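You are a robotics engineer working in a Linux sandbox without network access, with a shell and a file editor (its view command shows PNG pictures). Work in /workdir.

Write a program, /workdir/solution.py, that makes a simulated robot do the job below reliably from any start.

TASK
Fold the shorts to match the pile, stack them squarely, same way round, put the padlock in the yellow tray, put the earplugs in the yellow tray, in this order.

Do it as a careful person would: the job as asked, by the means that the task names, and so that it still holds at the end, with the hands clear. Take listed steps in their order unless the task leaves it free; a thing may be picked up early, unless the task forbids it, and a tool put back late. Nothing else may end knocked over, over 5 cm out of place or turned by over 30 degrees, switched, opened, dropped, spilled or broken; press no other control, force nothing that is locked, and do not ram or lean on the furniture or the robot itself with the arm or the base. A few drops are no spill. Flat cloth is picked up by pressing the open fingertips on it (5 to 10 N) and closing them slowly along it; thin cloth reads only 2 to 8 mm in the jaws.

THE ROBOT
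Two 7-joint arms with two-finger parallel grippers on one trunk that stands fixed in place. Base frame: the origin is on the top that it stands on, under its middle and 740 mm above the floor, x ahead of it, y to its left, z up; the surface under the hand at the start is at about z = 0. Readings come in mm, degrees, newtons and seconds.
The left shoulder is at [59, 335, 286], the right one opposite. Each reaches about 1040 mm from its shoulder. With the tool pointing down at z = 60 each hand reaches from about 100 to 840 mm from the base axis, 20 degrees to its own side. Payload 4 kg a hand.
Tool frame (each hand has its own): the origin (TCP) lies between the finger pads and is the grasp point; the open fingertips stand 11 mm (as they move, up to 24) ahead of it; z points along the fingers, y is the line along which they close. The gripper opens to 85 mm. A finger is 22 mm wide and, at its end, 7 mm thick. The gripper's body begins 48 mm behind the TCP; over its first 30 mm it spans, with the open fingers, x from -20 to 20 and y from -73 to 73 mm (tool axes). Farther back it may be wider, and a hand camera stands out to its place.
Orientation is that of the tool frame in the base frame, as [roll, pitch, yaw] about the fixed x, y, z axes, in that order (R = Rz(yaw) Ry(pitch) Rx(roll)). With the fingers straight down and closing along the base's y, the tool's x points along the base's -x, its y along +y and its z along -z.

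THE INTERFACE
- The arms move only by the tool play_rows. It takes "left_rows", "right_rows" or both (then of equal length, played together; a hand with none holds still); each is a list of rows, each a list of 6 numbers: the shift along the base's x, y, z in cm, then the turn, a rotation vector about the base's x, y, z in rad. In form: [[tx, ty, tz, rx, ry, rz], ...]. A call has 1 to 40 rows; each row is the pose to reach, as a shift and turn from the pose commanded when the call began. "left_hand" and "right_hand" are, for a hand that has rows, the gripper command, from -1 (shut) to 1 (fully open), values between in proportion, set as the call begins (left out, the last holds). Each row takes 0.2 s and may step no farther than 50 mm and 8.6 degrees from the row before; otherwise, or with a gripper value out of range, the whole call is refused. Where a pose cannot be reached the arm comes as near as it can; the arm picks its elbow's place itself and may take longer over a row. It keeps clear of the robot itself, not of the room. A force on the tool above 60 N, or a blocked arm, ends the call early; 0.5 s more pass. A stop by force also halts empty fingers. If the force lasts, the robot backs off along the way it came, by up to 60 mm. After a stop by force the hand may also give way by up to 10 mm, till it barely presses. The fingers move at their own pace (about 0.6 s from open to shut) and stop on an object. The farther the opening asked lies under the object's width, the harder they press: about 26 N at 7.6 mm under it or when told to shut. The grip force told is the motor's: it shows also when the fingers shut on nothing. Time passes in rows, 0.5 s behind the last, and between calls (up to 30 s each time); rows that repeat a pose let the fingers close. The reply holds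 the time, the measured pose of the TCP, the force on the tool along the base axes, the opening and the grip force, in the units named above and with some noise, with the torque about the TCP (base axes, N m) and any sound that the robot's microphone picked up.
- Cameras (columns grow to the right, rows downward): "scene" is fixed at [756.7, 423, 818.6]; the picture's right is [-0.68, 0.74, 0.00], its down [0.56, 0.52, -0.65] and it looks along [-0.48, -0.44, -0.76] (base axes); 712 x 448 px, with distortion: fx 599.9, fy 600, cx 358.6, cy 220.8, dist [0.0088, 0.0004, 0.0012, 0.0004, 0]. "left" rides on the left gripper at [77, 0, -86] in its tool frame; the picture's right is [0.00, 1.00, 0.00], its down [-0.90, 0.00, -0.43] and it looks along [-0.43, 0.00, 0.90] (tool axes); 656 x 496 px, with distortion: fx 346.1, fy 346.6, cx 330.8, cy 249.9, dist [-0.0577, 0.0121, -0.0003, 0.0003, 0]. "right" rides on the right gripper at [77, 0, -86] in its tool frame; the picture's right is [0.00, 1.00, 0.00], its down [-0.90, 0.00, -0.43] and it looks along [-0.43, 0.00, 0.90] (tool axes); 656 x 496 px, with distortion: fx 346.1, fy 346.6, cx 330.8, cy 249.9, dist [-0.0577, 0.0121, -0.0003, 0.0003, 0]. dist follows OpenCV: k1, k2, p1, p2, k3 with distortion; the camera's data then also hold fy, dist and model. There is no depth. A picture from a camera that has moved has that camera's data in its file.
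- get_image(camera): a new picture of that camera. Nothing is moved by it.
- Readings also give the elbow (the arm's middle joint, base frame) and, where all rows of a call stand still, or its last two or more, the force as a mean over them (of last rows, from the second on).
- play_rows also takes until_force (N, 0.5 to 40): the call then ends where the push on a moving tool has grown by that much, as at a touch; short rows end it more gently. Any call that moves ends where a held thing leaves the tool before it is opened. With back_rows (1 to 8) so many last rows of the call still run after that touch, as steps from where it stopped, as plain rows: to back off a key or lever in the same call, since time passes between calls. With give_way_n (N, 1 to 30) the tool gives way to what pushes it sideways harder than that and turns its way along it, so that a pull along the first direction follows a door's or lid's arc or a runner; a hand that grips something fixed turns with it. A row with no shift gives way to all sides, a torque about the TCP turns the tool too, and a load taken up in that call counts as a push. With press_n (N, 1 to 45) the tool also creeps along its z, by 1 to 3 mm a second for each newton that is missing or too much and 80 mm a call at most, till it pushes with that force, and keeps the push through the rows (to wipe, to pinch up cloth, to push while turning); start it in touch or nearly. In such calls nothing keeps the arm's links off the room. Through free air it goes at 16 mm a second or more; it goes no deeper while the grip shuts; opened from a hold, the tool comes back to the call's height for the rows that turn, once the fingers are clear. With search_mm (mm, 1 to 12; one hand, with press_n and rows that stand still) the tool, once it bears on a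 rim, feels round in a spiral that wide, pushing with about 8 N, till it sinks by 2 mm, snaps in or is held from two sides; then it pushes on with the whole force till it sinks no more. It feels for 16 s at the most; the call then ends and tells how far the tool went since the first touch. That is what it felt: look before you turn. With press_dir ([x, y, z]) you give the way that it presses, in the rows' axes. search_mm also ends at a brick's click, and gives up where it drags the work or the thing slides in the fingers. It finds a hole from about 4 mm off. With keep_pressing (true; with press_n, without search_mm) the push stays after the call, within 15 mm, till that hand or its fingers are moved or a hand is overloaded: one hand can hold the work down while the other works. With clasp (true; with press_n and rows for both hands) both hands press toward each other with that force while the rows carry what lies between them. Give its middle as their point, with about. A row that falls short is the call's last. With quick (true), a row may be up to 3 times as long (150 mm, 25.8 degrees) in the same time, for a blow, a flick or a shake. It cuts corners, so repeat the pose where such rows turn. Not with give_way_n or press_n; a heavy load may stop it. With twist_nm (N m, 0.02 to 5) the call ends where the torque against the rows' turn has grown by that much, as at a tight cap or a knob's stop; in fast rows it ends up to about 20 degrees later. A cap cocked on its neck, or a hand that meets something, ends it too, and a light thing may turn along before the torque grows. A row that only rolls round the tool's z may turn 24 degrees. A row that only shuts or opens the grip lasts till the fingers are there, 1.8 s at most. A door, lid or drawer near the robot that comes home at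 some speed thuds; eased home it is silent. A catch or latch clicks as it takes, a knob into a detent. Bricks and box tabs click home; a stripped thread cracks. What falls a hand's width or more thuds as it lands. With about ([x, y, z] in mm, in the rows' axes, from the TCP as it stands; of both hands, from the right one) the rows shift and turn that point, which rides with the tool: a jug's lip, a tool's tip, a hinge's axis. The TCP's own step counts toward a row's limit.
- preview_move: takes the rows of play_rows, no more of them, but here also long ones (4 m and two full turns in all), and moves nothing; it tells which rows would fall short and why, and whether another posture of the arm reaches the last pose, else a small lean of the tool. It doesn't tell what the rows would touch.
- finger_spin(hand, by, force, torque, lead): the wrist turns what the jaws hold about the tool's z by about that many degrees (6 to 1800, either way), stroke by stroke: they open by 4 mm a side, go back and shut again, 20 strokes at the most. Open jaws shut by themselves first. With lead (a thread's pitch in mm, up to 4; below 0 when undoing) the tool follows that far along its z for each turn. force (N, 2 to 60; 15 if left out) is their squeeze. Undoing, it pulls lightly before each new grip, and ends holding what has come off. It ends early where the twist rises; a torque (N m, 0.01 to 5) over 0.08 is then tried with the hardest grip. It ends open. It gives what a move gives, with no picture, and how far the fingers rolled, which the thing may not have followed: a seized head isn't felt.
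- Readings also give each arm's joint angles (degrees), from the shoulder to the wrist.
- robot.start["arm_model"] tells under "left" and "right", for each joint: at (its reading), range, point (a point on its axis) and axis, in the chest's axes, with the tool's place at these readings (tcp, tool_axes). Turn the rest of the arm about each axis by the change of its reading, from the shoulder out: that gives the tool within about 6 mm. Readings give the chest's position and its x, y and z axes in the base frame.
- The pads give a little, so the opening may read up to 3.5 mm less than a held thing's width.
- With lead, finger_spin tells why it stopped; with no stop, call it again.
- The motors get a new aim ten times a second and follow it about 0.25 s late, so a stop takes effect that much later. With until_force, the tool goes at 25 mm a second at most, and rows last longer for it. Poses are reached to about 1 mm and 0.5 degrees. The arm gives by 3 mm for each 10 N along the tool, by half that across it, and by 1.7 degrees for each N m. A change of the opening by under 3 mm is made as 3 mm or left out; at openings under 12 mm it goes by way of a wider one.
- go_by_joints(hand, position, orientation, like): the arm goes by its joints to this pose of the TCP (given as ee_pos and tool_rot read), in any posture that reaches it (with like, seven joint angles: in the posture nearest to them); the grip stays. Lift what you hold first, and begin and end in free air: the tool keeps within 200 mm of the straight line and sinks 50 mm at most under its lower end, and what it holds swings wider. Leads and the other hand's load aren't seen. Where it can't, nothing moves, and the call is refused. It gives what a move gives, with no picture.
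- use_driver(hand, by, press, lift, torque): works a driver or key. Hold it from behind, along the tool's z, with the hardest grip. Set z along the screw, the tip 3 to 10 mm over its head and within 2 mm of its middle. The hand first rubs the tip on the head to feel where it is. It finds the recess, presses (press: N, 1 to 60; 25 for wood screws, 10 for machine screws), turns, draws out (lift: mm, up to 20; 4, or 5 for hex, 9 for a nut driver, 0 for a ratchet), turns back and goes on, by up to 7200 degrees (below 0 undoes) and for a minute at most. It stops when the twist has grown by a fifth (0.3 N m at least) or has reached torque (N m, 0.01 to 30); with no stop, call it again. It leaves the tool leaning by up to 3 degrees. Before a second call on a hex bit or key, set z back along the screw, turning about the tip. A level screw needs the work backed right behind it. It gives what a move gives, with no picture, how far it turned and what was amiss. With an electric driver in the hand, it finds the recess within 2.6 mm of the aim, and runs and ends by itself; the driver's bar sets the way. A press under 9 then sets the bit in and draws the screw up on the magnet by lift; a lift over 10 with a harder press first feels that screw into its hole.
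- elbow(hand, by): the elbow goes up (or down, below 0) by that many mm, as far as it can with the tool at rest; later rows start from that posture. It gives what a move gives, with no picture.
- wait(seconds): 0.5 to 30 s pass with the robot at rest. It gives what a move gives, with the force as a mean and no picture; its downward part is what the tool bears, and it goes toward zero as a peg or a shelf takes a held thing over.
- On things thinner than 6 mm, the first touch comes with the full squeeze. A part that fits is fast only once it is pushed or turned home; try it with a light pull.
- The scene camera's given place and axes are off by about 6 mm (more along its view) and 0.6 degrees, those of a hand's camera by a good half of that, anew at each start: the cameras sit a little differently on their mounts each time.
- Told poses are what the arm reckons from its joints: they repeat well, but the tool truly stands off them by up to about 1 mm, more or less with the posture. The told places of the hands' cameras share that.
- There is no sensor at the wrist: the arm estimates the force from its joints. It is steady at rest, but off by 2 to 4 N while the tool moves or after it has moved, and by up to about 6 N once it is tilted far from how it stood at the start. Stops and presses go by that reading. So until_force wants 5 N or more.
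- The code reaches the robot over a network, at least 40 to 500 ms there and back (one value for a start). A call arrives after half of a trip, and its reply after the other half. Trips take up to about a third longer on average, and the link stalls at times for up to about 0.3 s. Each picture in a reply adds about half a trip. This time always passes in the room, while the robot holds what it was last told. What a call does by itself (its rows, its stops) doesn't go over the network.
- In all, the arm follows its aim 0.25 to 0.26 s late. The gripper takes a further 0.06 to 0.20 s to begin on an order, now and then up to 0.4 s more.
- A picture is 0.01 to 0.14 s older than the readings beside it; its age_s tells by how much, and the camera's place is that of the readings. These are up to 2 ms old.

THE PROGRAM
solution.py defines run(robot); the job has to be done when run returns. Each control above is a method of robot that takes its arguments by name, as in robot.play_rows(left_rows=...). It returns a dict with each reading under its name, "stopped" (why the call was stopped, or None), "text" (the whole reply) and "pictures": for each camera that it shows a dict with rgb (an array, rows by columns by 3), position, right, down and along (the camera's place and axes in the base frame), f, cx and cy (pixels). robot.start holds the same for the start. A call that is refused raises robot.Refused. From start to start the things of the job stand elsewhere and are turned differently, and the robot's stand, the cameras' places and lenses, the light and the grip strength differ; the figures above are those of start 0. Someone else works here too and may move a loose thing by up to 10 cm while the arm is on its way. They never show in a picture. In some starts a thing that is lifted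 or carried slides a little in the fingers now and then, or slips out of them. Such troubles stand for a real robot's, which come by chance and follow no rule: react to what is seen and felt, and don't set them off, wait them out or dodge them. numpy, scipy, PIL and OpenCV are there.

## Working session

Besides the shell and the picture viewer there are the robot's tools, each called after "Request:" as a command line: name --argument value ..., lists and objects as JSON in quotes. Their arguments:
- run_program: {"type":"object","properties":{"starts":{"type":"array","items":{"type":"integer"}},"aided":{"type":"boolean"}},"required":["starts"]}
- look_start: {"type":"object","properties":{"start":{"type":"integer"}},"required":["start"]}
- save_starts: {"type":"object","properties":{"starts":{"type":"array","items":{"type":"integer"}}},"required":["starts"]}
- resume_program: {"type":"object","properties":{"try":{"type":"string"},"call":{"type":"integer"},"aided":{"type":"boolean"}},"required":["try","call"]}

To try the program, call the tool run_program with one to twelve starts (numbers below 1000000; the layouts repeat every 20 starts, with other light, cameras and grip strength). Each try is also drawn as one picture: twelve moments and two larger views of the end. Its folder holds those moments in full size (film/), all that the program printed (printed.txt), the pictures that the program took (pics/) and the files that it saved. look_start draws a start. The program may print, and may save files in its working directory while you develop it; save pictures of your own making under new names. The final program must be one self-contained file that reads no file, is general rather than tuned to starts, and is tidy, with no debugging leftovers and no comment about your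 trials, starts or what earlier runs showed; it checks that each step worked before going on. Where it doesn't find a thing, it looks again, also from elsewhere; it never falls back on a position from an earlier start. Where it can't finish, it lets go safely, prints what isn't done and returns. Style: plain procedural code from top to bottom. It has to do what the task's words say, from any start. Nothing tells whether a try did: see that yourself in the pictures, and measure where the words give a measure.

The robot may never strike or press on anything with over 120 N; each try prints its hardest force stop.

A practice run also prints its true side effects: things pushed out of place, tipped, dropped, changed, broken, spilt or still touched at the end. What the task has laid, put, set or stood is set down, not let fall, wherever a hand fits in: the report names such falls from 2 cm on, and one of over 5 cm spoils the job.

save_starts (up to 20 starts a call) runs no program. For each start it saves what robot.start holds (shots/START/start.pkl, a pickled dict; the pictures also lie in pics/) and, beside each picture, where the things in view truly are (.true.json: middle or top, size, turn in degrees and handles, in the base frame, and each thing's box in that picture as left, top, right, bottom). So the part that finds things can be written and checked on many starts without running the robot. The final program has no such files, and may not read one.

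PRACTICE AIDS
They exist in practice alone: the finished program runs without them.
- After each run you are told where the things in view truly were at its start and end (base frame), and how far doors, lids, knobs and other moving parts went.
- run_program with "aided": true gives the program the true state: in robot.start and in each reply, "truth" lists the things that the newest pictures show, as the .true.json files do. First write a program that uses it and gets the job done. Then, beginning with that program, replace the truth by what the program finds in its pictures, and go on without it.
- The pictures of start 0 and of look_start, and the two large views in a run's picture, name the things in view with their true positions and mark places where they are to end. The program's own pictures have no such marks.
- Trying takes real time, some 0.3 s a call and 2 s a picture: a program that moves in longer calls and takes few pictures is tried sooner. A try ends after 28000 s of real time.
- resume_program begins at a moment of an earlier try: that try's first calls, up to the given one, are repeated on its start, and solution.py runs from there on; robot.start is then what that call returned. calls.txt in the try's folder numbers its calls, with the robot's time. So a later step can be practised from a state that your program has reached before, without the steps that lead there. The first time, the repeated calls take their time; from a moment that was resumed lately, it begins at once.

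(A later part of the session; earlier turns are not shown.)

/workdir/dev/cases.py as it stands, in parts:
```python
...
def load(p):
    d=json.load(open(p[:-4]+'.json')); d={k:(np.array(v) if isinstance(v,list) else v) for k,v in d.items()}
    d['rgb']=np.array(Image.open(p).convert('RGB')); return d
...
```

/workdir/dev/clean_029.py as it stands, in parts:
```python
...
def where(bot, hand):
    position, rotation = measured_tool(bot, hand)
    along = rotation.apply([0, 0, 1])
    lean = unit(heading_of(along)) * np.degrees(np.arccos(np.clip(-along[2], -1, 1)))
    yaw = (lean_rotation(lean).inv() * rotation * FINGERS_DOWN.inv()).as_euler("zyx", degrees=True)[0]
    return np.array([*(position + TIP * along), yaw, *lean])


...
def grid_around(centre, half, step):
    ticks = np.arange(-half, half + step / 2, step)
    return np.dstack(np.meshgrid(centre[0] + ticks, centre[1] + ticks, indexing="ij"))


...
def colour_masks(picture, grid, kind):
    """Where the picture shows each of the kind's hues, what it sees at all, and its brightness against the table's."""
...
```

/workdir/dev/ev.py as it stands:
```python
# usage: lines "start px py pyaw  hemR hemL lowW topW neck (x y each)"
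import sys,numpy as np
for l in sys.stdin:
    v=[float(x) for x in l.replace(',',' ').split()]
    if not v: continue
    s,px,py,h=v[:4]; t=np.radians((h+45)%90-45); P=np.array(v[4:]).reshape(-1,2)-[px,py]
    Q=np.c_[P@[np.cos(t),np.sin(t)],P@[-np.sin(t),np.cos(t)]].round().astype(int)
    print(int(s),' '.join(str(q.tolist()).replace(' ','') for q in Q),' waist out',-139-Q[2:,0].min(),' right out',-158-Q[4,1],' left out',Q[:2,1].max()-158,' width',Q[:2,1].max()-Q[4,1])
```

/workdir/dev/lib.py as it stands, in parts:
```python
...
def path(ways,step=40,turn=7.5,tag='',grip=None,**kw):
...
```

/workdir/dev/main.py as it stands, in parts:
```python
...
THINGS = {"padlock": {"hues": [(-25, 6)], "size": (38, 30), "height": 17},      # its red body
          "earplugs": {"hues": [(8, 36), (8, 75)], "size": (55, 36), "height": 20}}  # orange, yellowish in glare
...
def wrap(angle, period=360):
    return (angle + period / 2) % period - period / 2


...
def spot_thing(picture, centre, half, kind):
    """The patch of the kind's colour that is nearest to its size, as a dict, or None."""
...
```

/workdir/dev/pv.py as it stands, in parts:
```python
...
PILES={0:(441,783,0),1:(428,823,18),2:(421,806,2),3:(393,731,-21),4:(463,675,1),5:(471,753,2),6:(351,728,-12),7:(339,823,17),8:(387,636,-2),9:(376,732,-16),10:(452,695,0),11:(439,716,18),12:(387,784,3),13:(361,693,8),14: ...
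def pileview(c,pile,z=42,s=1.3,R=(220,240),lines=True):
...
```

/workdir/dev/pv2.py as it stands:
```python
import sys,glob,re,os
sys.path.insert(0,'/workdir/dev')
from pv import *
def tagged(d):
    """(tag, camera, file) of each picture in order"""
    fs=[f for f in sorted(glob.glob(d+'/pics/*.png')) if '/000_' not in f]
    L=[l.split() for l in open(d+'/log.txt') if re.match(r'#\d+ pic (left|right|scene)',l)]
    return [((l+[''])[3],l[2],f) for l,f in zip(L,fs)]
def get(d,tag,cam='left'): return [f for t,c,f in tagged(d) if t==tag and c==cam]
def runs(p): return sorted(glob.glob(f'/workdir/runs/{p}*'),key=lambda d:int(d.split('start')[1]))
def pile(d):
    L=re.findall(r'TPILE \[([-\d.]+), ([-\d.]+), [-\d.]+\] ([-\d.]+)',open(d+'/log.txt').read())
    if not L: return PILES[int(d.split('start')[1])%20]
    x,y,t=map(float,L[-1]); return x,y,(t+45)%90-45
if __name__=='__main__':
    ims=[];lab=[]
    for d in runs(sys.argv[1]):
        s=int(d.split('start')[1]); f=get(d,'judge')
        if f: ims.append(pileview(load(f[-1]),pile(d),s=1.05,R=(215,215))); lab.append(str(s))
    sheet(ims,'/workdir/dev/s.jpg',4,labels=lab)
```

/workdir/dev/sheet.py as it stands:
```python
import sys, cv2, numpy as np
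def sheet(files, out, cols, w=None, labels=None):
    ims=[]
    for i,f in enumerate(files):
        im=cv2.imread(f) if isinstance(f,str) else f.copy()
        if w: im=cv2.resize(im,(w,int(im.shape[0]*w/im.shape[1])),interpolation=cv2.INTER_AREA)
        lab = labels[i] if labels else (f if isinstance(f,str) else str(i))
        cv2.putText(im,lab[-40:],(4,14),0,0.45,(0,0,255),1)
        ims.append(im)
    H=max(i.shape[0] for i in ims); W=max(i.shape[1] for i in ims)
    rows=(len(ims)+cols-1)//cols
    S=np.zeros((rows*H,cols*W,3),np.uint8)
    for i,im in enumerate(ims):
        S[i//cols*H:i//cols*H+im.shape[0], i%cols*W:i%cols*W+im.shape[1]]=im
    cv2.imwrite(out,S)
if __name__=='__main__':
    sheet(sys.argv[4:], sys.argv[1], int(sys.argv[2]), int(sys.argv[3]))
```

Request:
run_program --starts '[92,93,94,95,96,97,98,99,140,141,142,143]'

```text
start 92: the program ran to its end; ended at 211 s after 111 calls; force stops 0; side effects: none; picture: runs/029_start92/film.png
truly, at the start (base frame, mm): blue work shorts middle [372.0, 295.0, 3.0], its own corners (two of the hem, then the upper outer ends) [[610.0, -22.0, 7.0], [610.0, 612.0, 7.0], [130.0, 493.0, 7.0], [131.0, 100.0, 11.0]], the middle of its top edge [130.0, 295.0, 2.0], 100% lying open; padlock middle [554.0, -108.0, 9.0], turned 1.0 degrees; issue tray top [380.0, -95.0, 4.0], turned 90.0 degrees; earplugs middle [403.0, -260.0, 10.0], turned 161.0 degrees; yellow tray middle [380.0, -95.0, 13.0], turned 90.0 degrees
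truly, at the end (base frame, mm): blue work shorts middle [403.0, 765.0, 42.0], its own corners (two of the hem, then the upper outer ends) [[310.0, 907.0, 33.0], [304.0, 930.0, 24.0], [254.0, 809.0, 36.0], [257.0, 784.0, 58.0]], the middle of its top edge [279.0, 616.0, 36.0], 30% lying open; padlock middle [411.0, -96.0, 13.0], turned -1.0 degrees; issue tray top [380.0, -95.0, 4.0], turned 90.0 degrees; earplugs middle [352.0, -95.0, 14.0], turned -180.0 degrees; yellow tray middle [380.0, -95.0, 13.0], turned 90.0 degrees; folded blue shorts middle [388.0, 784.0, 24.0], turned 93.0 degrees; folded blue shorts middle [393.0, 791.0, 8.0], turned 91.0 degrees
Done.

start 93: the program ran to its end; ended at 214 s after 119 calls; force stops 0; side effects: none; picture: runs/029_start93/film.png
truly, at the start (base frame, mm): blue work shorts middle [372.0, 195.0, 3.0], its own corners (two of the hem, then the upper outer ends) [[610.0, -122.0, 7.0], [610.0, 512.0, 7.0], [130.0, 393.0, 7.0], [131.0, 0.0, 11.0]], the middle of its top edge [130.0, 195.0, 2.0], 100% lying open; padlock middle [520.0, -165.0, 9.0], turned -173.0 degrees; issue tray top [380.0, -195.0, 4.0], turned 90.0 degrees; earplugs middle [576.0, -249.0, 10.0], turned 38.0 degrees; yellow tray middle [380.0, -195.0, 13.0], turned 90.0 degrees
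truly, at the end (base frame, mm): blue work shorts middle [375.0, 682.0, 41.0], its own corners (two of the hem, then the upper outer ends) [[276.0, 832.0, 30.0], [255.0, 838.0, 36.0], [230.0, 701.0, 33.0], [227.0, 703.0, 52.0]], the middle of its top edge [266.0, 522.0, 43.0], 30% lying open; padlock middle [411.0, -193.0, 13.0], turned -178.0 degrees; issue tray top [380.0, -195.0, 4.0], turned 90.0 degrees; earplugs middle [352.0, -195.0, 14.0], turned -180.0 degrees; yellow tray middle [380.0, -195.0, 13.0], turned 90.0 degrees; folded blue shorts middle [362.0, 694.0, 24.0], turned 98.0 degrees; folded blue shorts middle [366.0, 701.0, 8.0], turned 96.0 degrees
Done.

start 94: the program ran to its end; ended at 206 s after 110 calls; force stops 0; side effects: none; picture: runs/029_start94/film.png
truly, at the start (base frame, mm): blue work shorts middle [372.0, 295.0, 3.0], its own corners (two of the hem, then the upper outer ends) [[610.0, -22.0, 7.0], [610.0, 612.0, 7.0], [130.0, 493.0, 7.0], [131.0, 100.0, 11.0]], the middle of its top edge [130.0, 295.0, 2.0], 100% lying open; padlock middle [514.0, -76.0, 9.0], turned 47.0 degrees; issue tray top [380.0, -95.0, 4.0], turned 90.0 degrees; earplugs middle [589.0, -198.0, 10.0], turned 44.0 degrees; yellow tray middle [380.0, -95.0, 13.0], turned 90.0 degrees
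truly, at the end (base frame, mm): blue work shorts middle [416.0, 765.0, 42.0], its own corners (two of the hem, then the upper outer ends) [[335.0, 923.0, 33.0], [314.0, 938.0, 27.0], [264.0, 798.0, 35.0], [270.0, 777.0, 55.0]], the middle of its top edge [299.0, 605.0, 37.0], 31% lying open; padlock middle [409.0, -94.0, 13.0], turned -179.0 degrees; issue tray top [380.0, -95.0, 4.0], turned 90.0 degrees; earplugs middle [353.0, -96.0, 14.0], turned 180.0 degrees; yellow tray middle [380.0, -95.0, 13.0], turned 90.0 degrees; folded blue shorts middle [398.0, 780.0, 24.0], turned 97.0 degrees; folded blue shorts middle [402.0, 786.0, 8.0], turned 94.0 degrees
Done.

start 95: the program ran to its end; ended at 226 s after 111 calls; force stops 0; side effects: none; picture: runs/029_start95/film.png
truly, at the start (base frame, mm): blue work shorts middle [372.0, 295.0, 3.0], its own corners (two of the hem, then the upper outer ends) [[610.0, -22.0, 7.0], [610.0, 612.0, 7.0], [130.0, 493.0, 7.0], [131.0, 100.0, 11.0]], the middle of its top edge [130.0, 295.0, 2.0], 100% lying open; padlock middle [510.0, -99.0, 9.0], turned 86.0 degrees; issue tray top [380.0, -95.0, 4.0], turned 90.0 degrees; earplugs middle [495.0, -232.0, 10.0], turned -135.0 degrees; yellow tray middle [380.0, -95.0, 13.0], turned 90.0 degrees
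truly, at the end (base frame, mm): blue work shorts middle [439.0, 778.0, 41.0], its own corners (two of the hem, then the upper outer ends) [[366.0, 925.0, 33.0], [354.0, 945.0, 4.0], [290.0, 830.0, 41.0], [296.0, 804.0, 57.0]], the middle of its top edge [302.0, 636.0, 38.0], 32% lying open; padlock middle [409.0, -93.0, 13.0], turned -178.0 degrees; issue tray top [380.0, -95.0, 4.0], turned 90.0 degrees; earplugs middle [352.0, -94.0, 14.0], turned 0.0 degrees; yellow tray middle [380.0, -95.0, 13.0], turned 90.0 degrees; folded blue shorts middle [436.0, 800.0, 8.0], turned 92.0 degrees
Done.

start 96: the program ran to its end; ended at 209 s after 110 calls; force stops 0; side effects: none; picture: runs/029_start96/film.png
truly, at the start (base frame, mm): blue work shorts middle [372.0, 295.0, 3.0], its own corners (two of the hem, then the upper outer ends) [[610.0, -22.0, 7.0], [610.0, 612.0, 7.0], [130.0, 493.0, 7.0], [131.0, 100.0, 11.0]], the middle of its top edge [130.0, 295.0, 2.0], 100% lying open; padlock middle [524.0, -200.0, 9.0], turned -96.0 degrees; issue tray top [380.0, -95.0, 4.0], turned 90.0 degrees; earplugs middle [592.0, -117.0, 10.0], turned 100.0 degrees; yellow tray middle [380.0, -95.0, 13.0], turned 90.0 degrees
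truly, at the end (base frame, mm): blue work shorts middle [406.0, 796.0, 42.0], its own corners (two of the hem, then the upper outer ends) [[316.0, 941.0, 33.0], [297.0, 955.0, 22.0], [247.0, 817.0, 32.0], [265.0, 825.0, 54.0]], the middle of its top edge [286.0, 641.0, 51.0], 31% lying open; padlock middle [409.0, -95.0, 13.0], turned -1.0 degrees; issue tray top [380.0, -95.0, 4.0], turned 90.0 degrees; earplugs middle [351.0, -94.0, 14.0], turned -180.0 degrees; yellow tray middle [380.0, -95.0, 13.0], turned 90.0 degrees; folded blue shorts middle [392.0, 810.0, 24.0], turned 98.0 degrees; folded blue shorts middle [396.0, 816.0, 8.0], turned 95.0 degrees
Done.

start 97: the program ran to its end; ended at 201 s after 111 calls; force stops 0; side effects: none; picture: runs/029_start97/film.png
truly, at the start (base frame, mm): blue work shorts middle [372.0, 195.0, 3.0], its own corners (two of the hem, then the upper outer ends) [[610.0, -122.0, 7.0], [610.0, 512.0, 7.0], [130.0, 393.0, 7.0], [131.0, 0.0, 11.0]], the middle of its top edge [130.0, 195.0, 2.0], 100% lying open; padlock middle [524.0, -198.0, 9.0], turned -12.0 degrees; issue tray top [380.0, -195.0, 4.0], turned 90.0 degrees; earplugs middle [606.0, -202.0, 10.0], turned -118.0 degrees; yellow tray middle [380.0, -195.0, 13.0], turned 90.0 degrees
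truly, at the end (base frame, mm): blue work shorts middle [453.0, 713.0, 41.0], its own corners (two of the hem, then the upper outer ends) [[334.0, 833.0, 33.0], [312.0, 839.0, 14.0], [295.0, 717.0, 33.0], [307.0, 702.0, 53.0]], the middle of its top edge [367.0, 535.0, 39.0], 31% lying open; padlock middle [410.0, -195.0, 13.0], turned 0.0 degrees; issue tray top [380.0, -195.0, 4.0], turned 90.0 degrees; earplugs middle [352.0, -196.0, 14.0], turned 0.0 degrees; yellow tray middle [380.0, -195.0, 13.0], turned 90.0 degrees; folded blue shorts middle [440.0, 735.0, 8.0], turned 108.0 degrees
Done.

start 98: the program ran to its end; ended at 273 s after 190 calls; force stops 0; side effects: none; picture: runs/029_start98/film.png
truly, at the start (base frame, mm): blue work shorts middle [372.0, 295.0, 3.0], its own corners (two of the hem, then the upper outer ends) [[610.0, -22.0, 7.0], [610.0, 612.0, 7.0], [130.0, 493.0, 7.0], [131.0, 100.0, 11.0]], the middle of its top edge [130.0, 295.0, 2.0], 100% lying open; padlock middle [546.0, -61.0, 9.0], turned 103.0 degrees; issue tray top [380.0, -95.0, 4.0], turned 90.0 degrees; earplugs middle [472.0, -255.0, 10.0], turned 173.0 degrees; yellow tray middle [380.0, -95.0, 13.0], turned 90.0 degrees
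truly, at the end (base frame, mm): blue work shorts middle [402.0, 818.0, 42.0], its own corners (two of the hem, then the upper outer ends) [[292.0, 957.0, 32.0], [285.0, 978.0, 24.0], [249.0, 836.0, 35.0], [253.0, 826.0, 56.0]], the middle of its top edge [297.0, 650.0, 44.0], 31% lying open; padlock middle [411.0, -96.0, 23.0], turned -82.0 degrees; issue tray top [379.0, -95.0, 4.0], turned 90.0 degrees; earplugs middle [352.0, -94.0, 14.0], turned 180.0 degrees; yellow tray middle [379.0, -95.0, 13.0], turned 90.0 degrees; folded blue shorts middle [384.0, 833.0, 24.0], turned 102.0 degrees; folded blue shorts middle [388.0, 840.0, 8.0], turned 99.0 degrees
Done.

start 99: the program ran to its end; ended at 236 s after 111 calls; force stops 0; side effects: none; picture: runs/029_start99/film.png
truly, at the start (base frame, mm): blue work shorts middle [372.0, 295.0, 3.0], its own corners (two of the hem, then the upper outer ends) [[610.0, -22.0, 7.0], [610.0, 612.0, 7.0], [130.0, 493.0, 7.0], [131.0, 100.0, 11.0]], the middle of its top edge [130.0, 295.0, 2.0], 100% lying open; padlock middle [513.0, -200.0, 9.0], turned -44.0 degrees; issue tray top [380.0, -95.0, 4.0], turned 90.0 degrees; earplugs middle [518.0, -95.0, 10.0], turned -21.0 degrees; yellow tray middle [380.0, -95.0, 13.0], turned 90.0 degrees
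truly, at the end (base frame, mm): blue work shorts middle [405.0, 787.0, 41.0], its own corners (two of the hem, then the upper outer ends) [[319.0, 927.0, 33.0], [303.0, 952.0, 23.0], [256.0, 840.0, 34.0], [263.0, 823.0, 53.0]], the middle of its top edge [267.0, 645.0, 41.0], 31% lying open; padlock middle [410.0, -98.0, 13.0], turned -2.0 degrees; issue tray top [380.0, -95.0, 4.0], turned 90.0 degrees; earplugs middle [351.0, -95.0, 14.0], turned 0.0 degrees; yellow tray middle [380.0, -95.0, 13.0], turned 90.0 degrees; folded blue shorts middle [393.0, 801.0, 24.0], turned 95.0 degrees
Done.

start 140: the program ran to its end; ended at 207 s after 111 calls; force stops 0; side effects: none; picture: runs/029_start140/film.png
truly, at the start (base frame, mm): blue work shorts middle [372.0, 295.0, 3.0], its own corners (two of the hem, then the upper outer ends) [[610.0, -22.0, 7.0], [610.0, 612.0, 7.0], [130.0, 493.0, 7.0], [131.0, 100.0, 11.0]], the middle of its top edge [130.0, 295.0, 2.0], 100% lying open; padlock middle [598.0, -195.0, 9.0], turned -116.0 degrees; issue tray top [476.0, -206.0, 4.0], turned 4.0 degrees; earplugs middle [586.0, -82.0, 10.0], turned 82.0 degrees; yellow tray middle [476.0, -206.0, 13.0], turned 4.0 degrees
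truly, at the end (base frame, mm): blue work shorts middle [458.0, 763.0, 41.0], its own corners (two of the hem, then the upper outer ends) [[389.0, 917.0, 33.0], [370.0, 934.0, 23.0], [312.0, 823.0, 36.0], [319.0, 810.0, 56.0]], the middle of its top edge [312.0, 630.0, 44.0], 30% lying open; padlock middle [471.0, -175.0, 13.0], turned -85.0 degrees; issue tray top [476.0, -206.0, 4.0], turned 4.0 degrees; earplugs middle [477.0, -234.0, 14.0], turned 93.0 degrees; yellow tray middle [476.0, -206.0, 13.0], turned 4.0 degrees; folded blue shorts middle [445.0, 778.0, 24.0], turned 89.0 degrees; folded blue shorts middle [451.0, 784.0, 8.0], turned 86.0 degrees
Done.

start 141: the program ran to its end; ended at 226 s after 117 calls; force stops 0; side effects: none; picture: runs/029_start141/film.png
truly, at the start (base frame, mm): blue work shorts middle [372.0, 295.0, 3.0], its own corners (two of the hem, then the upper outer ends) [[610.0, -22.0, 7.0], [610.0, 612.0, 7.0], [130.0, 493.0, 7.0], [131.0, 100.0, 11.0]], the middle of its top edge [130.0, 295.0, 2.0], 100% lying open; padlock middle [513.0, -130.0, 9.0], turned -68.0 degrees; issue tray top [380.0, -95.0, 4.0], turned 90.0 degrees; earplugs middle [514.0, -240.0, 10.0], turned -52.0 degrees; yellow tray middle [380.0, -95.0, 13.0], turned 90.0 degrees
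truly, at the end (base frame, mm): blue work shorts middle [443.0, 810.0, 41.0], its own corners (two of the hem, then the upper outer ends) [[339.0, 933.0, 33.0], [306.0, 951.0, 19.0], [283.0, 828.0, 36.0], [294.0, 806.0, 55.0]], the middle of its top edge [343.0, 640.0, 38.0], 32% lying open; padlock middle [411.0, -96.0, 13.0], turned -2.0 degrees; issue tray top [380.0, -95.0, 4.0], turned 90.0 degrees; earplugs middle [352.0, -94.0, 14.0], turned 0.0 degrees; yellow tray middle [380.0, -95.0, 13.0], turned 90.0 degrees
Done.

start 142: the program ran to its end; ended at 200 s after 111 calls; force stops 0; side effects: none; picture: runs/029_start142/film.png
truly, at the start (base frame, mm): blue work shorts middle [372.0, 295.0, 3.0], its own corners (two of the hem, then the upper outer ends) [[610.0, -22.0, 7.0], [610.0, 612.0, 7.0], [130.0, 493.0, 7.0], [131.0, 100.0, 11.0]], the middle of its top edge [130.0, 295.0, 2.0], 100% lying open; padlock middle [536.0, -213.0, 9.0], turned -64.0 degrees; issue tray top [380.0, -95.0, 4.0], turned 90.0 degrees; earplugs middle [570.0, -129.0, 10.0], turned 12.0 degrees; yellow tray middle [380.0, -95.0, 13.0], turned 90.0 degrees
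truly, at the end (base frame, mm): blue work shorts middle [435.0, 792.0, 41.0], its own corners (two of the hem, then the upper outer ends) [[361.0, 944.0, 33.0], [329.0, 949.0, 19.0], [279.0, 831.0, 37.0], [302.0, 844.0, 56.0]], the middle of its top edge [296.0, 661.0, 55.0], 31% lying open; padlock middle [411.0, -98.0, 13.0], turned -1.0 degrees; issue tray top [380.0, -95.0, 4.0], turned 90.0 degrees; earplugs middle [353.0, -94.0, 14.0], turned -180.0 degrees; yellow tray middle [380.0, -95.0, 13.0], turned 90.0 degrees; folded blue shorts middle [422.0, 807.0, 24.0], turned 92.0 degrees; folded blue shorts middle [427.0, 813.0, 8.0], turned 89.0 degrees
Done.

start 143: the program ran to its end; ended at 208 s after 119 calls; force stops 0; side effects: none; picture: runs/029_start143/film.png
truly, at the start (base frame, mm): blue work shorts middle [372.0, 195.0, 3.0], its own corners (two of the hem, then the upper outer ends) [[610.0, -122.0, 7.0], [610.0, 512.0, 7.0], [130.0, 393.0, 7.0], [131.0, 0.0, 11.0]], the middle of its top edge [130.0, 195.0, 2.0], 100% lying open; padlock middle [544.0, -240.0, 9.0], turned 69.0 degrees; issue tray top [380.0, -195.0, 4.0], turned 90.0 degrees; earplugs middle [541.0, -174.0, 10.0], turned 86.0 degrees; yellow tray middle [380.0, -195.0, 13.0], turned 90.0 degrees
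truly, at the end (base frame, mm): blue work shorts middle [400.0, 706.0, 42.0], its own corners (two of the hem, then the upper outer ends) [[381.0, 872.0, 34.0], [383.0, 904.0, 18.0], [282.0, 802.0, 36.0], [277.0, 791.0, 53.0]], the middle of its top edge [221.0, 619.0, 41.0], 31% lying open; padlock middle [408.0, -194.0, 13.0], turned -179.0 degrees; issue tray top [380.0, -195.0, 4.0], turned 90.0 degrees; earplugs middle [351.0, -195.0, 14.0], turned 180.0 degrees; yellow tray middle [380.0, -195.0, 13.0], turned 90.0 degrees; folded blue shorts middle [394.0, 731.0, 24.0], turned 69.0 degrees; folded blue shorts middle [400.0, 735.0, 8.0], turned 66.0 degrees
Done.
```

```bash
cd /workdir && cmp solution.py dev/clean_029.py && python3 dev/ev.py <<'EOF'
92 388 784 93  310 907 304 930 254 809 257 784 279 616
93 362 694 98  276 832 255 838 230 701 227 703 266 522
94 398 780 97  335 923 314 938 264 798 270 777 299 605
95 431 794 94  366 925 354 945 290 830 296 804 302 636
96 392 810 98  316 941 297 955 247 817 265 825 286 641
97 437 728 111 334 833 312 839 295 717 307 702 367 535
98 384 833 102 292 957 285 978 249 836 253 826 297 650
99 393 801 95  319 927 303 952 256 840 263 823 267 645
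140 445 778 89 389 917 370 934 312 823 319 810 312 630
141 429 823 108 339 933 306 951 283 828 294 806 343 640
142 422 807 92 361 944 329 949 279 831 302 844 296 661
143 394 731 69 381 872 383 904 282 802 277 791 221 619
EOF
cat > dev/pvc.py <<'EOF'
import sys; sys.path.insert(0,'/workdir/dev')
from pv import *
PILES[0]=(445,778,-1)
ims=[];lab=[]
for d in sorted(glob.glob(f'/workdir/runs/{sys.argv[1]}_*'),key=lambda d:int(d.split('start')[1])):
    s=int(d.split('start')[1]); fs=sorted(glob.glob(d+'/pics/*_left.png'))
    ims.append(pileview(load(fs[-2]),PILES[s%20],s=1.0,R=(190,195))); lab.append(str(s))
sheet(ims,'/workdir/dev/s.jpg',4,labels=lab)
EOF
python3 dev/pvc.py 029; ls runs/029_start98 runs/029_start98/pics | head -120 | tr '\n' ' '
```

```text
92 [-71,127] [-76,150] [-133,32] [-131,7] [-118,-162]  waist out -6  right out 4  left out -8  width 312
93 [-66,149] [-86,157] [-130,25] [-132,28] [-119,-157]  waist out -7  right out -1  left out -1  width 314
94 [-45,150] [-64,167] [-131,34] [-127,13] [-120,-162]  waist out -8  right out 4  left out 9  width 329
95 [-56,135] [-66,156] [-138,46] [-134,19] [-140,-149]  waist out 1  right out -9  left out -2  width 305
96 [-57,140] [-74,157] [-143,27] [-124,33] [-128,-153]  waist out 4  right out -5  left out -1  width 310
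97 [-59,135] [-77,148] [-137,41] [-131,22] [-135,-155]  waist out -2  right out -3  left out -10  width 303
98 [-64,140] [-67,162] [-131,31] [-130,20] [-123,-161]  waist out -8  right out 3  left out 4  width 323
99 [-63,132] [-76,158] [-133,51] [-128,33] [-139,-144]  waist out 0  right out -14  left out 0  width 302
140 [-58,138] [-78,155] [-134,43] [-127,30] [-130,-150]  waist out -5  right out -8  left out -3  width 305
141 [-52,132] [-77,160] [-137,50] [-134,26] [-138,-147]  waist out -1  right out -11  left out 2  width 307
142 [-56,139] [-88,145] [-142,29] [-119,41] [-131,-142]  waist out 3  right out -16  left out -13  width 287
143 [-63,127] [-72,158] [-130,26] [-131,14] [-121,-167]  waist out -8  right out 9  left out 0  width 325
runs/029_start98: calls.txt film film.png pics printed.txt solution.py  runs/029_start98/pics: 000_left.json 000_left.png 000_right.json 000_right.png 000_scene.json 000_scene.png 006_left.json 006_left.png 008_left.json 008_left.png 011_left.json 011_left.png 012_right.json 012_right.png 025_left.json 025_left.png 028_left.json 028_left.png 030_left.json 030_left.png 033_left.json 033_left.png 035_left.json 035_left.png 037_left.json 037_left.png 040_left.json 040_left.png 042_left.json 042_left.png 072_left.json 072_left.png 074_left.json 074_left.png 077_right.json 077_right.png 079_right.json 079_right.png 081_right.json 081_right.png 084_right.json 084_right.png 086_right.json 086_right.png 088_right.json 088_right.png 091_right.json 091_right.png 093_right.json 093_right.png 095_right.json 095_right.png 105_right.json 105_right.png 107_right.json 107_right.png 109_right.json 109_right.png 111_right.json 111_right.png 117_right.json 117_right.png 119_right.json 119_right.png 121_right.json 121_right.png 123_right.json 123_right.png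 125_right.json 125_right.png 128_right.json 128_right.png 135_right.json 135_right.png 137_right.json 137_right.png 139_right.json 139_right.png 141_right.json 141_right.png 143_right.json 143_right.png 150_right.json 150_right.png 152_right.json 152_right.png 155_right.json 155_right.png 157_right.json 157_right.png 159_right.json 159_right.png 161_right.json 161_right.png 168_right.json 168_right.png 170_right.json 170_right.png 172_right.json 172_right.png 174_right.json 174_right.png 176_right.json 176_right.png 182_right.json 182_right.png 187_right.json 187_right.png 189_right.json 189_right.png 191_right.json 
```

View /workdir/dev/s.jpg

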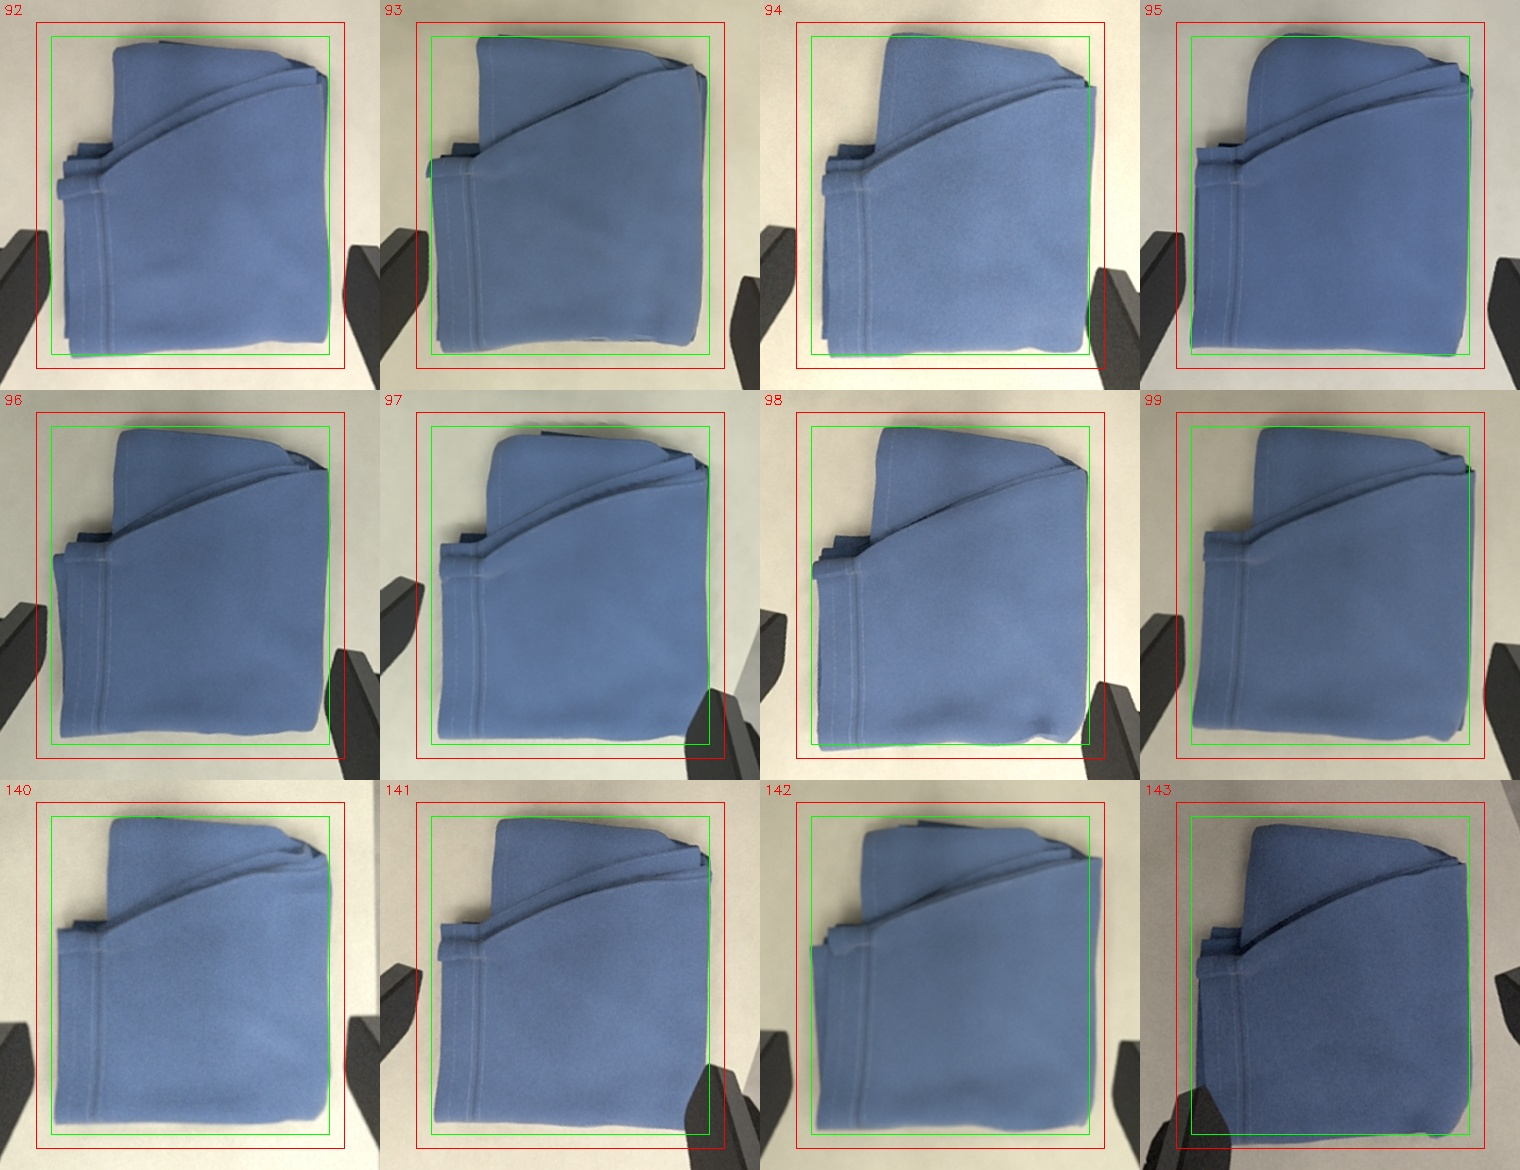

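View /workdir/runs/029_start98/film.png

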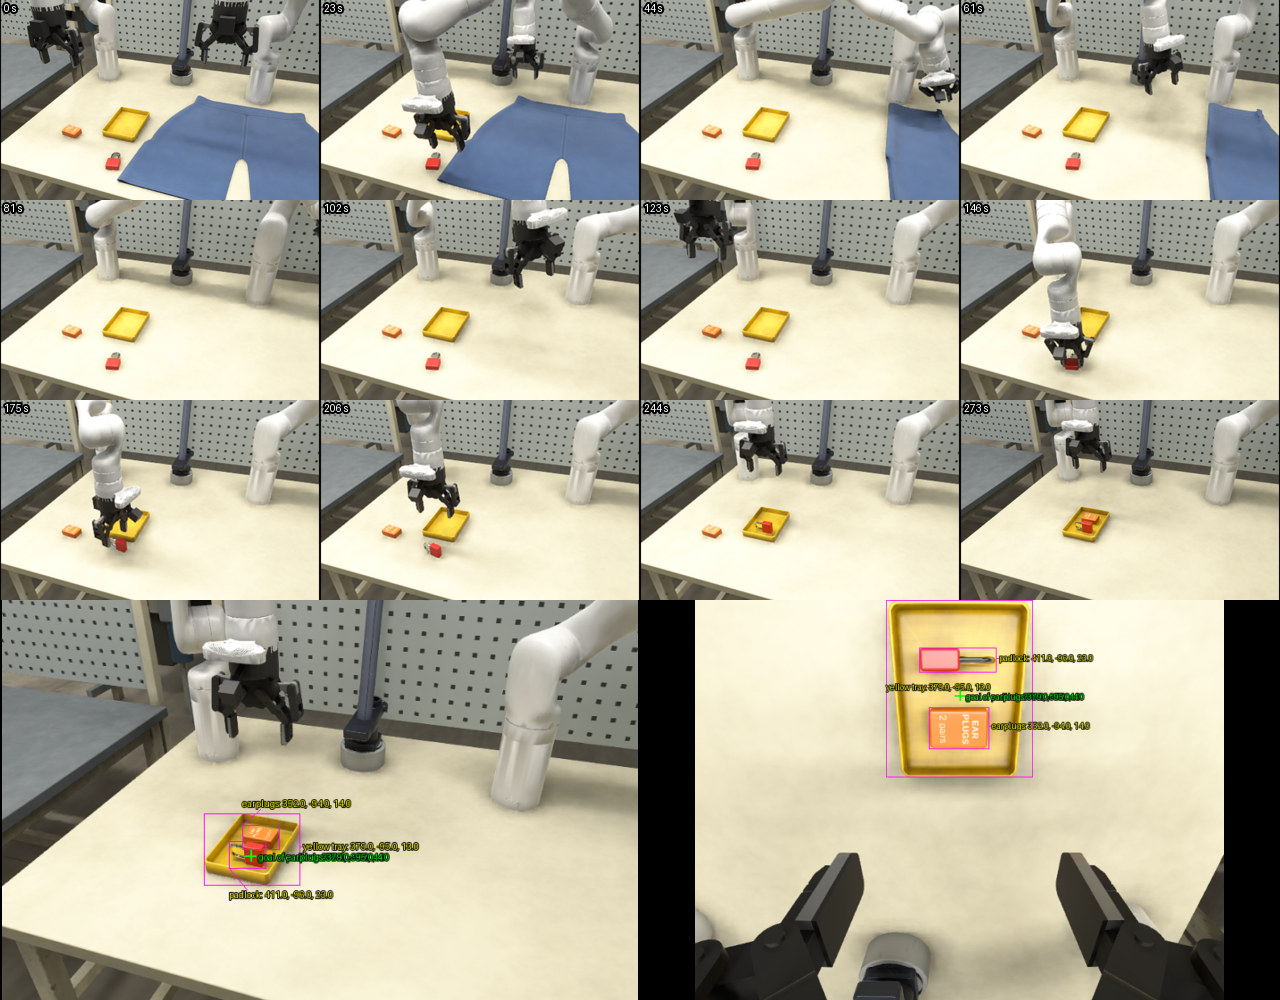

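```bash
cd /workdir && sed -n '94,170p' runs/029_start98/calls.txt | cut -c1-210
```

```text
94 165.4 s get_image
95 167.4 s play_rows
96 167.5 s get_image
97 169.1 s play_rows
98 169.2 s get_image
99 170.1 s play_rows
100 170.2 s get_image
101 171.3 s play_rows
102 171.3 s get_image
103 174.8 s play_rows
104 174.9 s get_image
105 177.3 s play_rows
106 178.7 s play_rows
107 180.1 s play_rows
108 181.7 s play_rows
109 184.7 s play_rows
110 184.8 s get_image
111 186.3 s play_rows
112 186.3 s get_image
113 187.6 s play_rows
114 187.7 s get_image
115 188.6 s play_rows
116 188.7 s get_image
117 192.2 s play_rows
118 192.2 s get_image
119 194.7 s play_rows
120 196.0 s play_rows
121 197.4 s play_rows
122 199.0 s play_rows
123 202.0 s play_rows
124 202.1 s get_image
125 204.1 s play_rows
126 204.2 s get_image
127 205.9 s play_rows
128 206.0 s get_image
129 206.8 s play_rows
130 206.9 s get_image
131 208.0 s play_rows
132 208.1 s get_image
133 209.6 s play_rows
134 209.6 s get_image
135 212.2 s play_rows
136 213.9 s play_rows
137 214.9 s play_rows
138 216.5 s play_rows
139 218.0 s play_rows
140 218.1 s get_image
141 219.6 s play_rows
142 219.6 s get_image
143 220.6 s play_rows
144 220.6 s get_image
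145 221.5 s play_rows
146 221.6 s get_image
147 223.1 s play_rows
148 223.2 s get_image
149 225.6 s play_rows
150 227.3 s play_rows
151 228.8 s play_rows
152 230.4 s play_rows
153 230.5 s get_image
154 232.8 s play_rows
155 233.9 s play_rows
156 235.7 s play_rows
157 236.8 s play_rows
158 236.9 s get_image
159 238.1 s play_rows
160 238.2 s get_image
161 239.0 s play_rows
162 239.1 s get_image
163 239.9 s play_rows
164 240.0 s get_image
165 241.9 s play_rows
166 241.9 s get_image
167 244.0 s play_rows
168 244.1 s get_image
169 245.9 s play_rows
170 246.0 s get_image
```

```bash
cd /workdir && python3 - <<'EOF'
import sys,cv2,glob; sys.path.insert(0,'dev')
from sheet import sheet
ns=[93,95,105,107,109,111,117,119,121,123,125,128,135,137,139,141,143,150,152,155,157,159,161,168]
ims=[cv2.resize(cv2.imread(f'runs/029_start98/pics/{n:03d}_right.png'),None,fx=.42,fy=.42,interpolation=cv2.INTER_AREA) for n in ns]
sheet(ims,'dev/s.jpg',6,labels=[str(n) for n in ns])
EOF
```

```text
(no output)
```

View /workdir/dev/s.jpg

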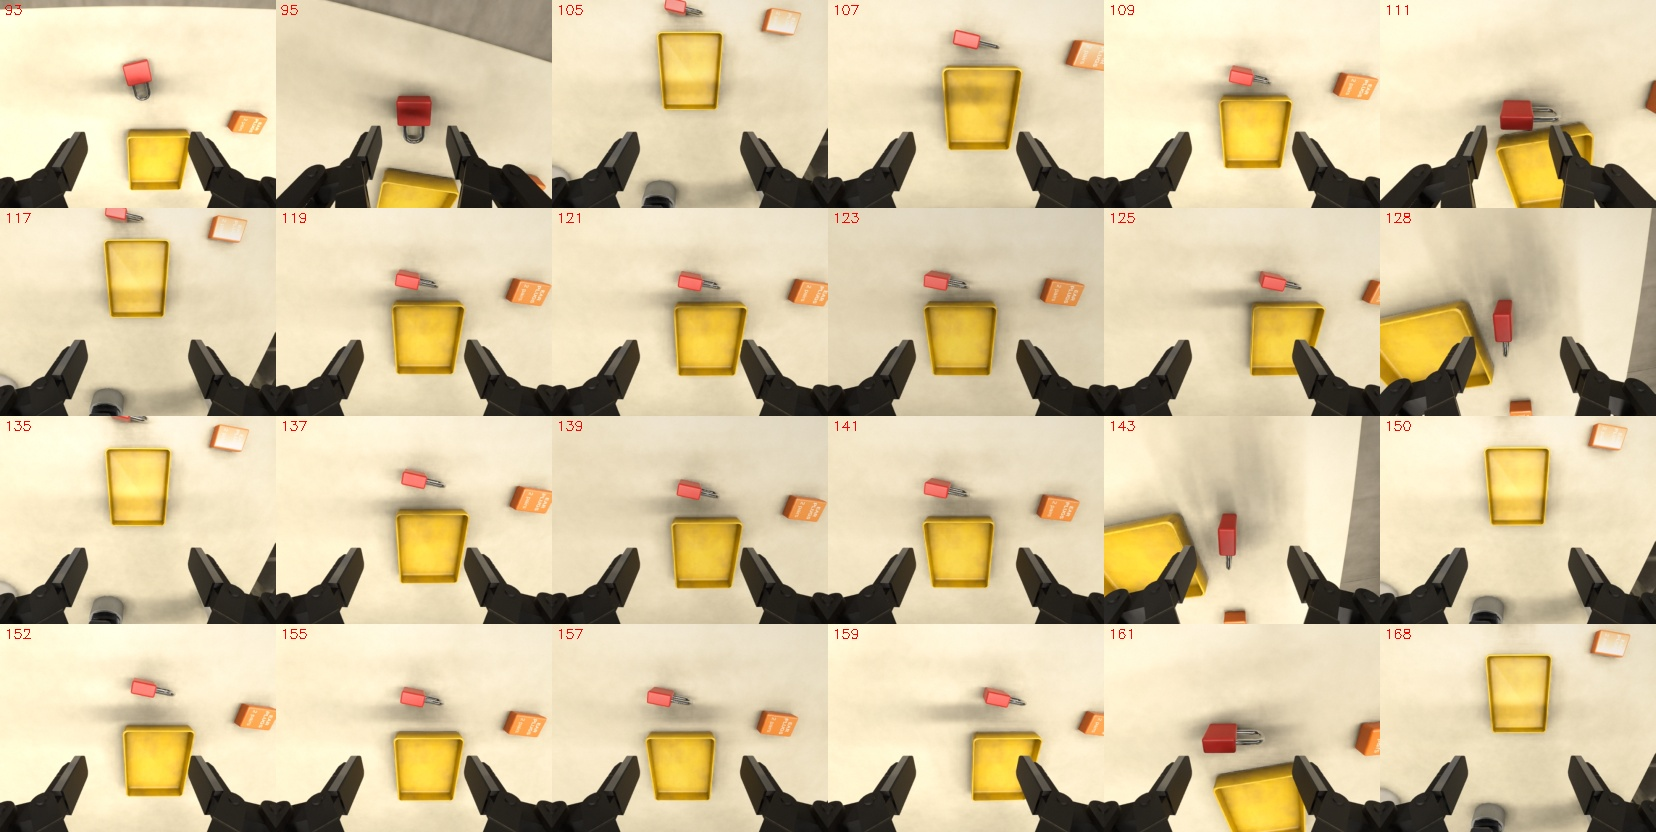

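```bash
cd /workdir && cat dev/util.py | head -40; cat dev/tt.py; python3 - <<'EOF'
import sys; sys.path.insert(0,'dev'); sys.path.insert(0,'.')
import numpy as np, solution as S
from util import load
for n in [93,95,107,109,111,119,121,123,125,128,137,139,141,143,152,155,157,159,161,170,172,174]:
    p=load(f'runs/029_start98/pics/{n:03d}_right.png')
    t=S.spot_thing(p,np.array([480.,-90]),180,S.THINGS['padlock'])
    print(n,np.round(p['position']),t and (t['body'].round(),round(S.wrap(t['frame'][1])),t['size'].round(),round(t['misfit']),t['whole']))
EOF
```

```text
import json, cv2, numpy as np
def load(f):
    c=json.load(open(f.replace('.png','.json')))
    c['rgb']=cv2.imread(f)[:,:,::-1].copy()
    return c
def project(c,P):
    P=np.asarray(P,float)-np.array(c['position'])
    z=P@np.array(c['along']); x=P@np.array(c['right'])/z; y=P@np.array(c['down'])/z
    k1,k2,p1,p2,k3=c.get('dist',[0]*5)
    r2=x*x+y*y; s=1+k1*r2+k2*r2*r2+k3*r2**3
    u=(x*s+2*p1*x*y+p2*(r2+2*x*x))*c['f']+c['cx']; v=(y*s+p1*(r2+2*y*y)+2*p2*x*y)*c.get('fy',c['f'])+c['cy']
    bad=(z<=1)|(r2>2.5)
    return np.where(bad,-1e4,u),np.where(bad,-1e4,v)
def top(c,z,x0,x1,y0,y1,s=1,grid=True):
    X,Y=np.meshgrid(np.arange(x0,x1,1/s),np.arange(y0,y1,1/s),indexing='ij')
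    u,v=project(c,np.dstack([X,Y,np.full_like(X,z)]))
    im=cv2.remap(c['rgb'],u.astype('f4'),v.astype('f4'),cv2.INTER_CUBIC)[:,:,::-1].copy()
    if grid:
        o=im.copy()
        for x in range(int(np.ceil(x0/50))*50,int(x1),50):
            cv2.line(o,(0,int((x-x0)*s)),(im.shape[1],int((x-x0)*s)),(0,255,255),1)
        for y in range(int(np.ceil(y0/50))*50,int(y1),50):
            cv2.line(o,(int((y-y0)*s),0),(int((y-y0)*s),im.shape[0]),(0,255,255),1)
        im=cv2.addWeighted(im,.75,o,.25,0)
        for x in range(int(np.ceil(x0/50))*50,int(x1),50): cv2.putText(im,str(x),(0,int((x-x0)*s)+4),0,.4,(0,0,255),1)
        for y in range(int(np.ceil(y0/50))*50,int(y1),50): cv2.putText(im,str(y),(int((y-y0)*s)-12,im.shape[0]-4),0,.4,(0,0,255),1)
    return im
def ray(c,u,v):
    K=np.array([[c['f'],0,c['cx']],[0,c.get('fy',c['f']),c['cy']],[0,0,1.]])
    x,y=cv2.undistortPoints(np.array([[[u,v]]],float),K,np.array(c['dist'],float))[0,0]
    d=x*np.array(c['right'])+y*np.array(c['down'])+np.array(c['along'])
    return np.array(c['position']),d/np.linalg.norm(d)
def tri(*obs):
    A=np.zeros((3,3));b=np.zeros(3)
    for c,u,v in obs:
        o,d=ray(c,u,v);M=np.eye(3)-np.outer(d,d);A+=M;b+=M@o
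    return np.linalg.solve(A,b)
import sys,glob,re,json,numpy as np,cv2
sys.path.insert(0,'/workdir/dev')
from util import load
from pv2 import runs
exec(open('/workdir/dev/main.py').read())
def log(*a): print('    ',*a)
def P(f):
    c=load(f)
    for k in('position','right','down','along'): c[k]=np.array(c[k])
    return c
for d in runs('013'):
    L=open(d+'/log.txt').read().split('\n'); fs=[f for f in sorted(glob.glob(d+'/pics/*.png')) if '/000_' not in f]
    k=0; s=''
    for l in L:
        if re.match(r'#\d+ pic (left|right|scene)',l): k+=1
        if l.startswith('THING'):
            n=[float(x) for x in re.findall(r'-?\d+\.?\d*',l)]; name=l.split()[1]
            t=spot_thing(P(fs[k-1]),np.array(n[:2]),184,THINGS[name]); tray={'frame':(np.array(n[5:7]),n[7])}
            s+=f" {name[0]}{(t['body']-n[:2]).round()}{t['size'].round()}{outside(tray,t['frame'][0]):.0f}"
        if l.startswith('TRAYAT'):
            log=lambda *a: globals().__setitem__('s',s+' T'+str(a[1:]).replace('np.float64',''))
            tray_is_at(P(fs[k-1]),tray)
    print(d[-7:],s.replace('. ',',').replace('.]',']'))
93 [612. -59. 229.] (array([561., -57.]), -167, array([69., 39.]), 4, True)
95 [636. -41. 158.] (array([563., -57.]), -167, array([73., 38.]), 8, True)
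107 [494. -73. 230.] (array([490., -72.]), 168, array([54., 36.]), 11, True)
109 [542. -75. 230.] (array([487., -73.]), 169, array([59., 37.]), 6, True)
111 [563. -90. 157.] (array([486., -72.]), 166, array([72., 37.]), 8, True)
119 [538. -74. 231.] (array([487., -63.]), 170, array([55., 36.]), 10, True)
121 [538. -66. 230.] (array([487., -64.]), 169, array([55., 36.]), 10, True)
123 [ 538. -107.  230.] (array([489., -60.]), 168, array([58., 37.]), 8, True)
125 [540. -20. 229.] (array([487., -67.]), -12, array([55., 41.]), 11, True)
128 [522.   3. 156.] (array([488., -71.]), -103, array([88., 20.]), 15, True)
137 [538. -68. 230.] (array([502., -67.]), -13, array([55., 37.]), 10, True)
139 [553. -69. 230.] (array([500., -67.]), -12, array([55., 37.]), 10, True)
141 [ 551. -108.  230.] (array([502., -64.]), -13, array([60., 37.]), 6, True)
143 [534.   7. 156.] (array([500., -74.]), -103, array([90., 20.]), 17, True)
152 [553. -64. 229.] (array([515., -70.]), -10, array([55., 37.]), 10, True)
155 [566. -73. 229.] (array([514., -69.]), -101, array([71., 21.]), 9, True)
157 [ 566. -112.  231.] (array([515., -66.]), -101, array([73., 24.]), 7, True)
159 [566. -26. 229.] (array([514., -72.]), -102, array([75., 20.]), 10, True)
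161 [ 586. -108.  157.] (array([514., -65.]), -104, array([74., 37.]), 12, False)
170 [566. -74. 229.] (array([513., -76.]), -101, array([72., 21.]), 9, True)
172 [564. -77. 230.] (array([514., -76.]), -10, array([57., 37.]), 8, True)
174 [ 565. -119.  231.] (array([515., -72.]), -101, array([72., 25.]), 6, True)
```

```bash
cd /workdir && cat > dev/t_sh.py <<'EOF'
import sys,glob,pickle; sys.path.insert(0,'/workdir/dev')
import numpy as np, cv2
import clean_029 as S
from util import load
from multiprocessing import Pool
K=S.THINGS['padlock']
def one(f):
    cv2.setNumThreads(1)
    p=load(f); pos=np.array(p['position'])
    if pos[2]>260 or p['along'][2]>-0.8: return None
    c=pos[:2]+np.array(p['along'][:2])*pos[2]/-p['along'][2]
    try: t=S.spot_thing(p,c,130,K)
    except Exception as e: return None
    if not t or not t['whole'] or t['misfit']>20 or np.linalg.norm(t['body']-c)>80: return None
    grid=S.grid_around(t['body'],60,1); _,seen,value=S.colour_masks(p,grid,K)
    return dict(f=f,z=pos[2],body=t['body'],heading=t['frame'][1],size=t['size'],v=np.where(seen,value,1).astype('f2'))
if __name__=='__main__':
    fs=[f for r in ('013','014','015','016','017','018','019','020','021','022','023','029') for f in sorted(glob.glob(f'/workdir/runs/{r}_*/pics/*_right.png')) if '/000_' not in f]
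    print(len(fs))
    with Pool(4) as P: R=[r for r in P.map(one,fs,20) if r]
    pickle.dump(R,open('/tmp/sh.pkl','wb')); print(len(R))
EOF
nproc; time python3 dev/t_sh.py
```

```text
2
1450
183
real	0m15.868s
user	0m27.561s
sys	0m3.323s
```

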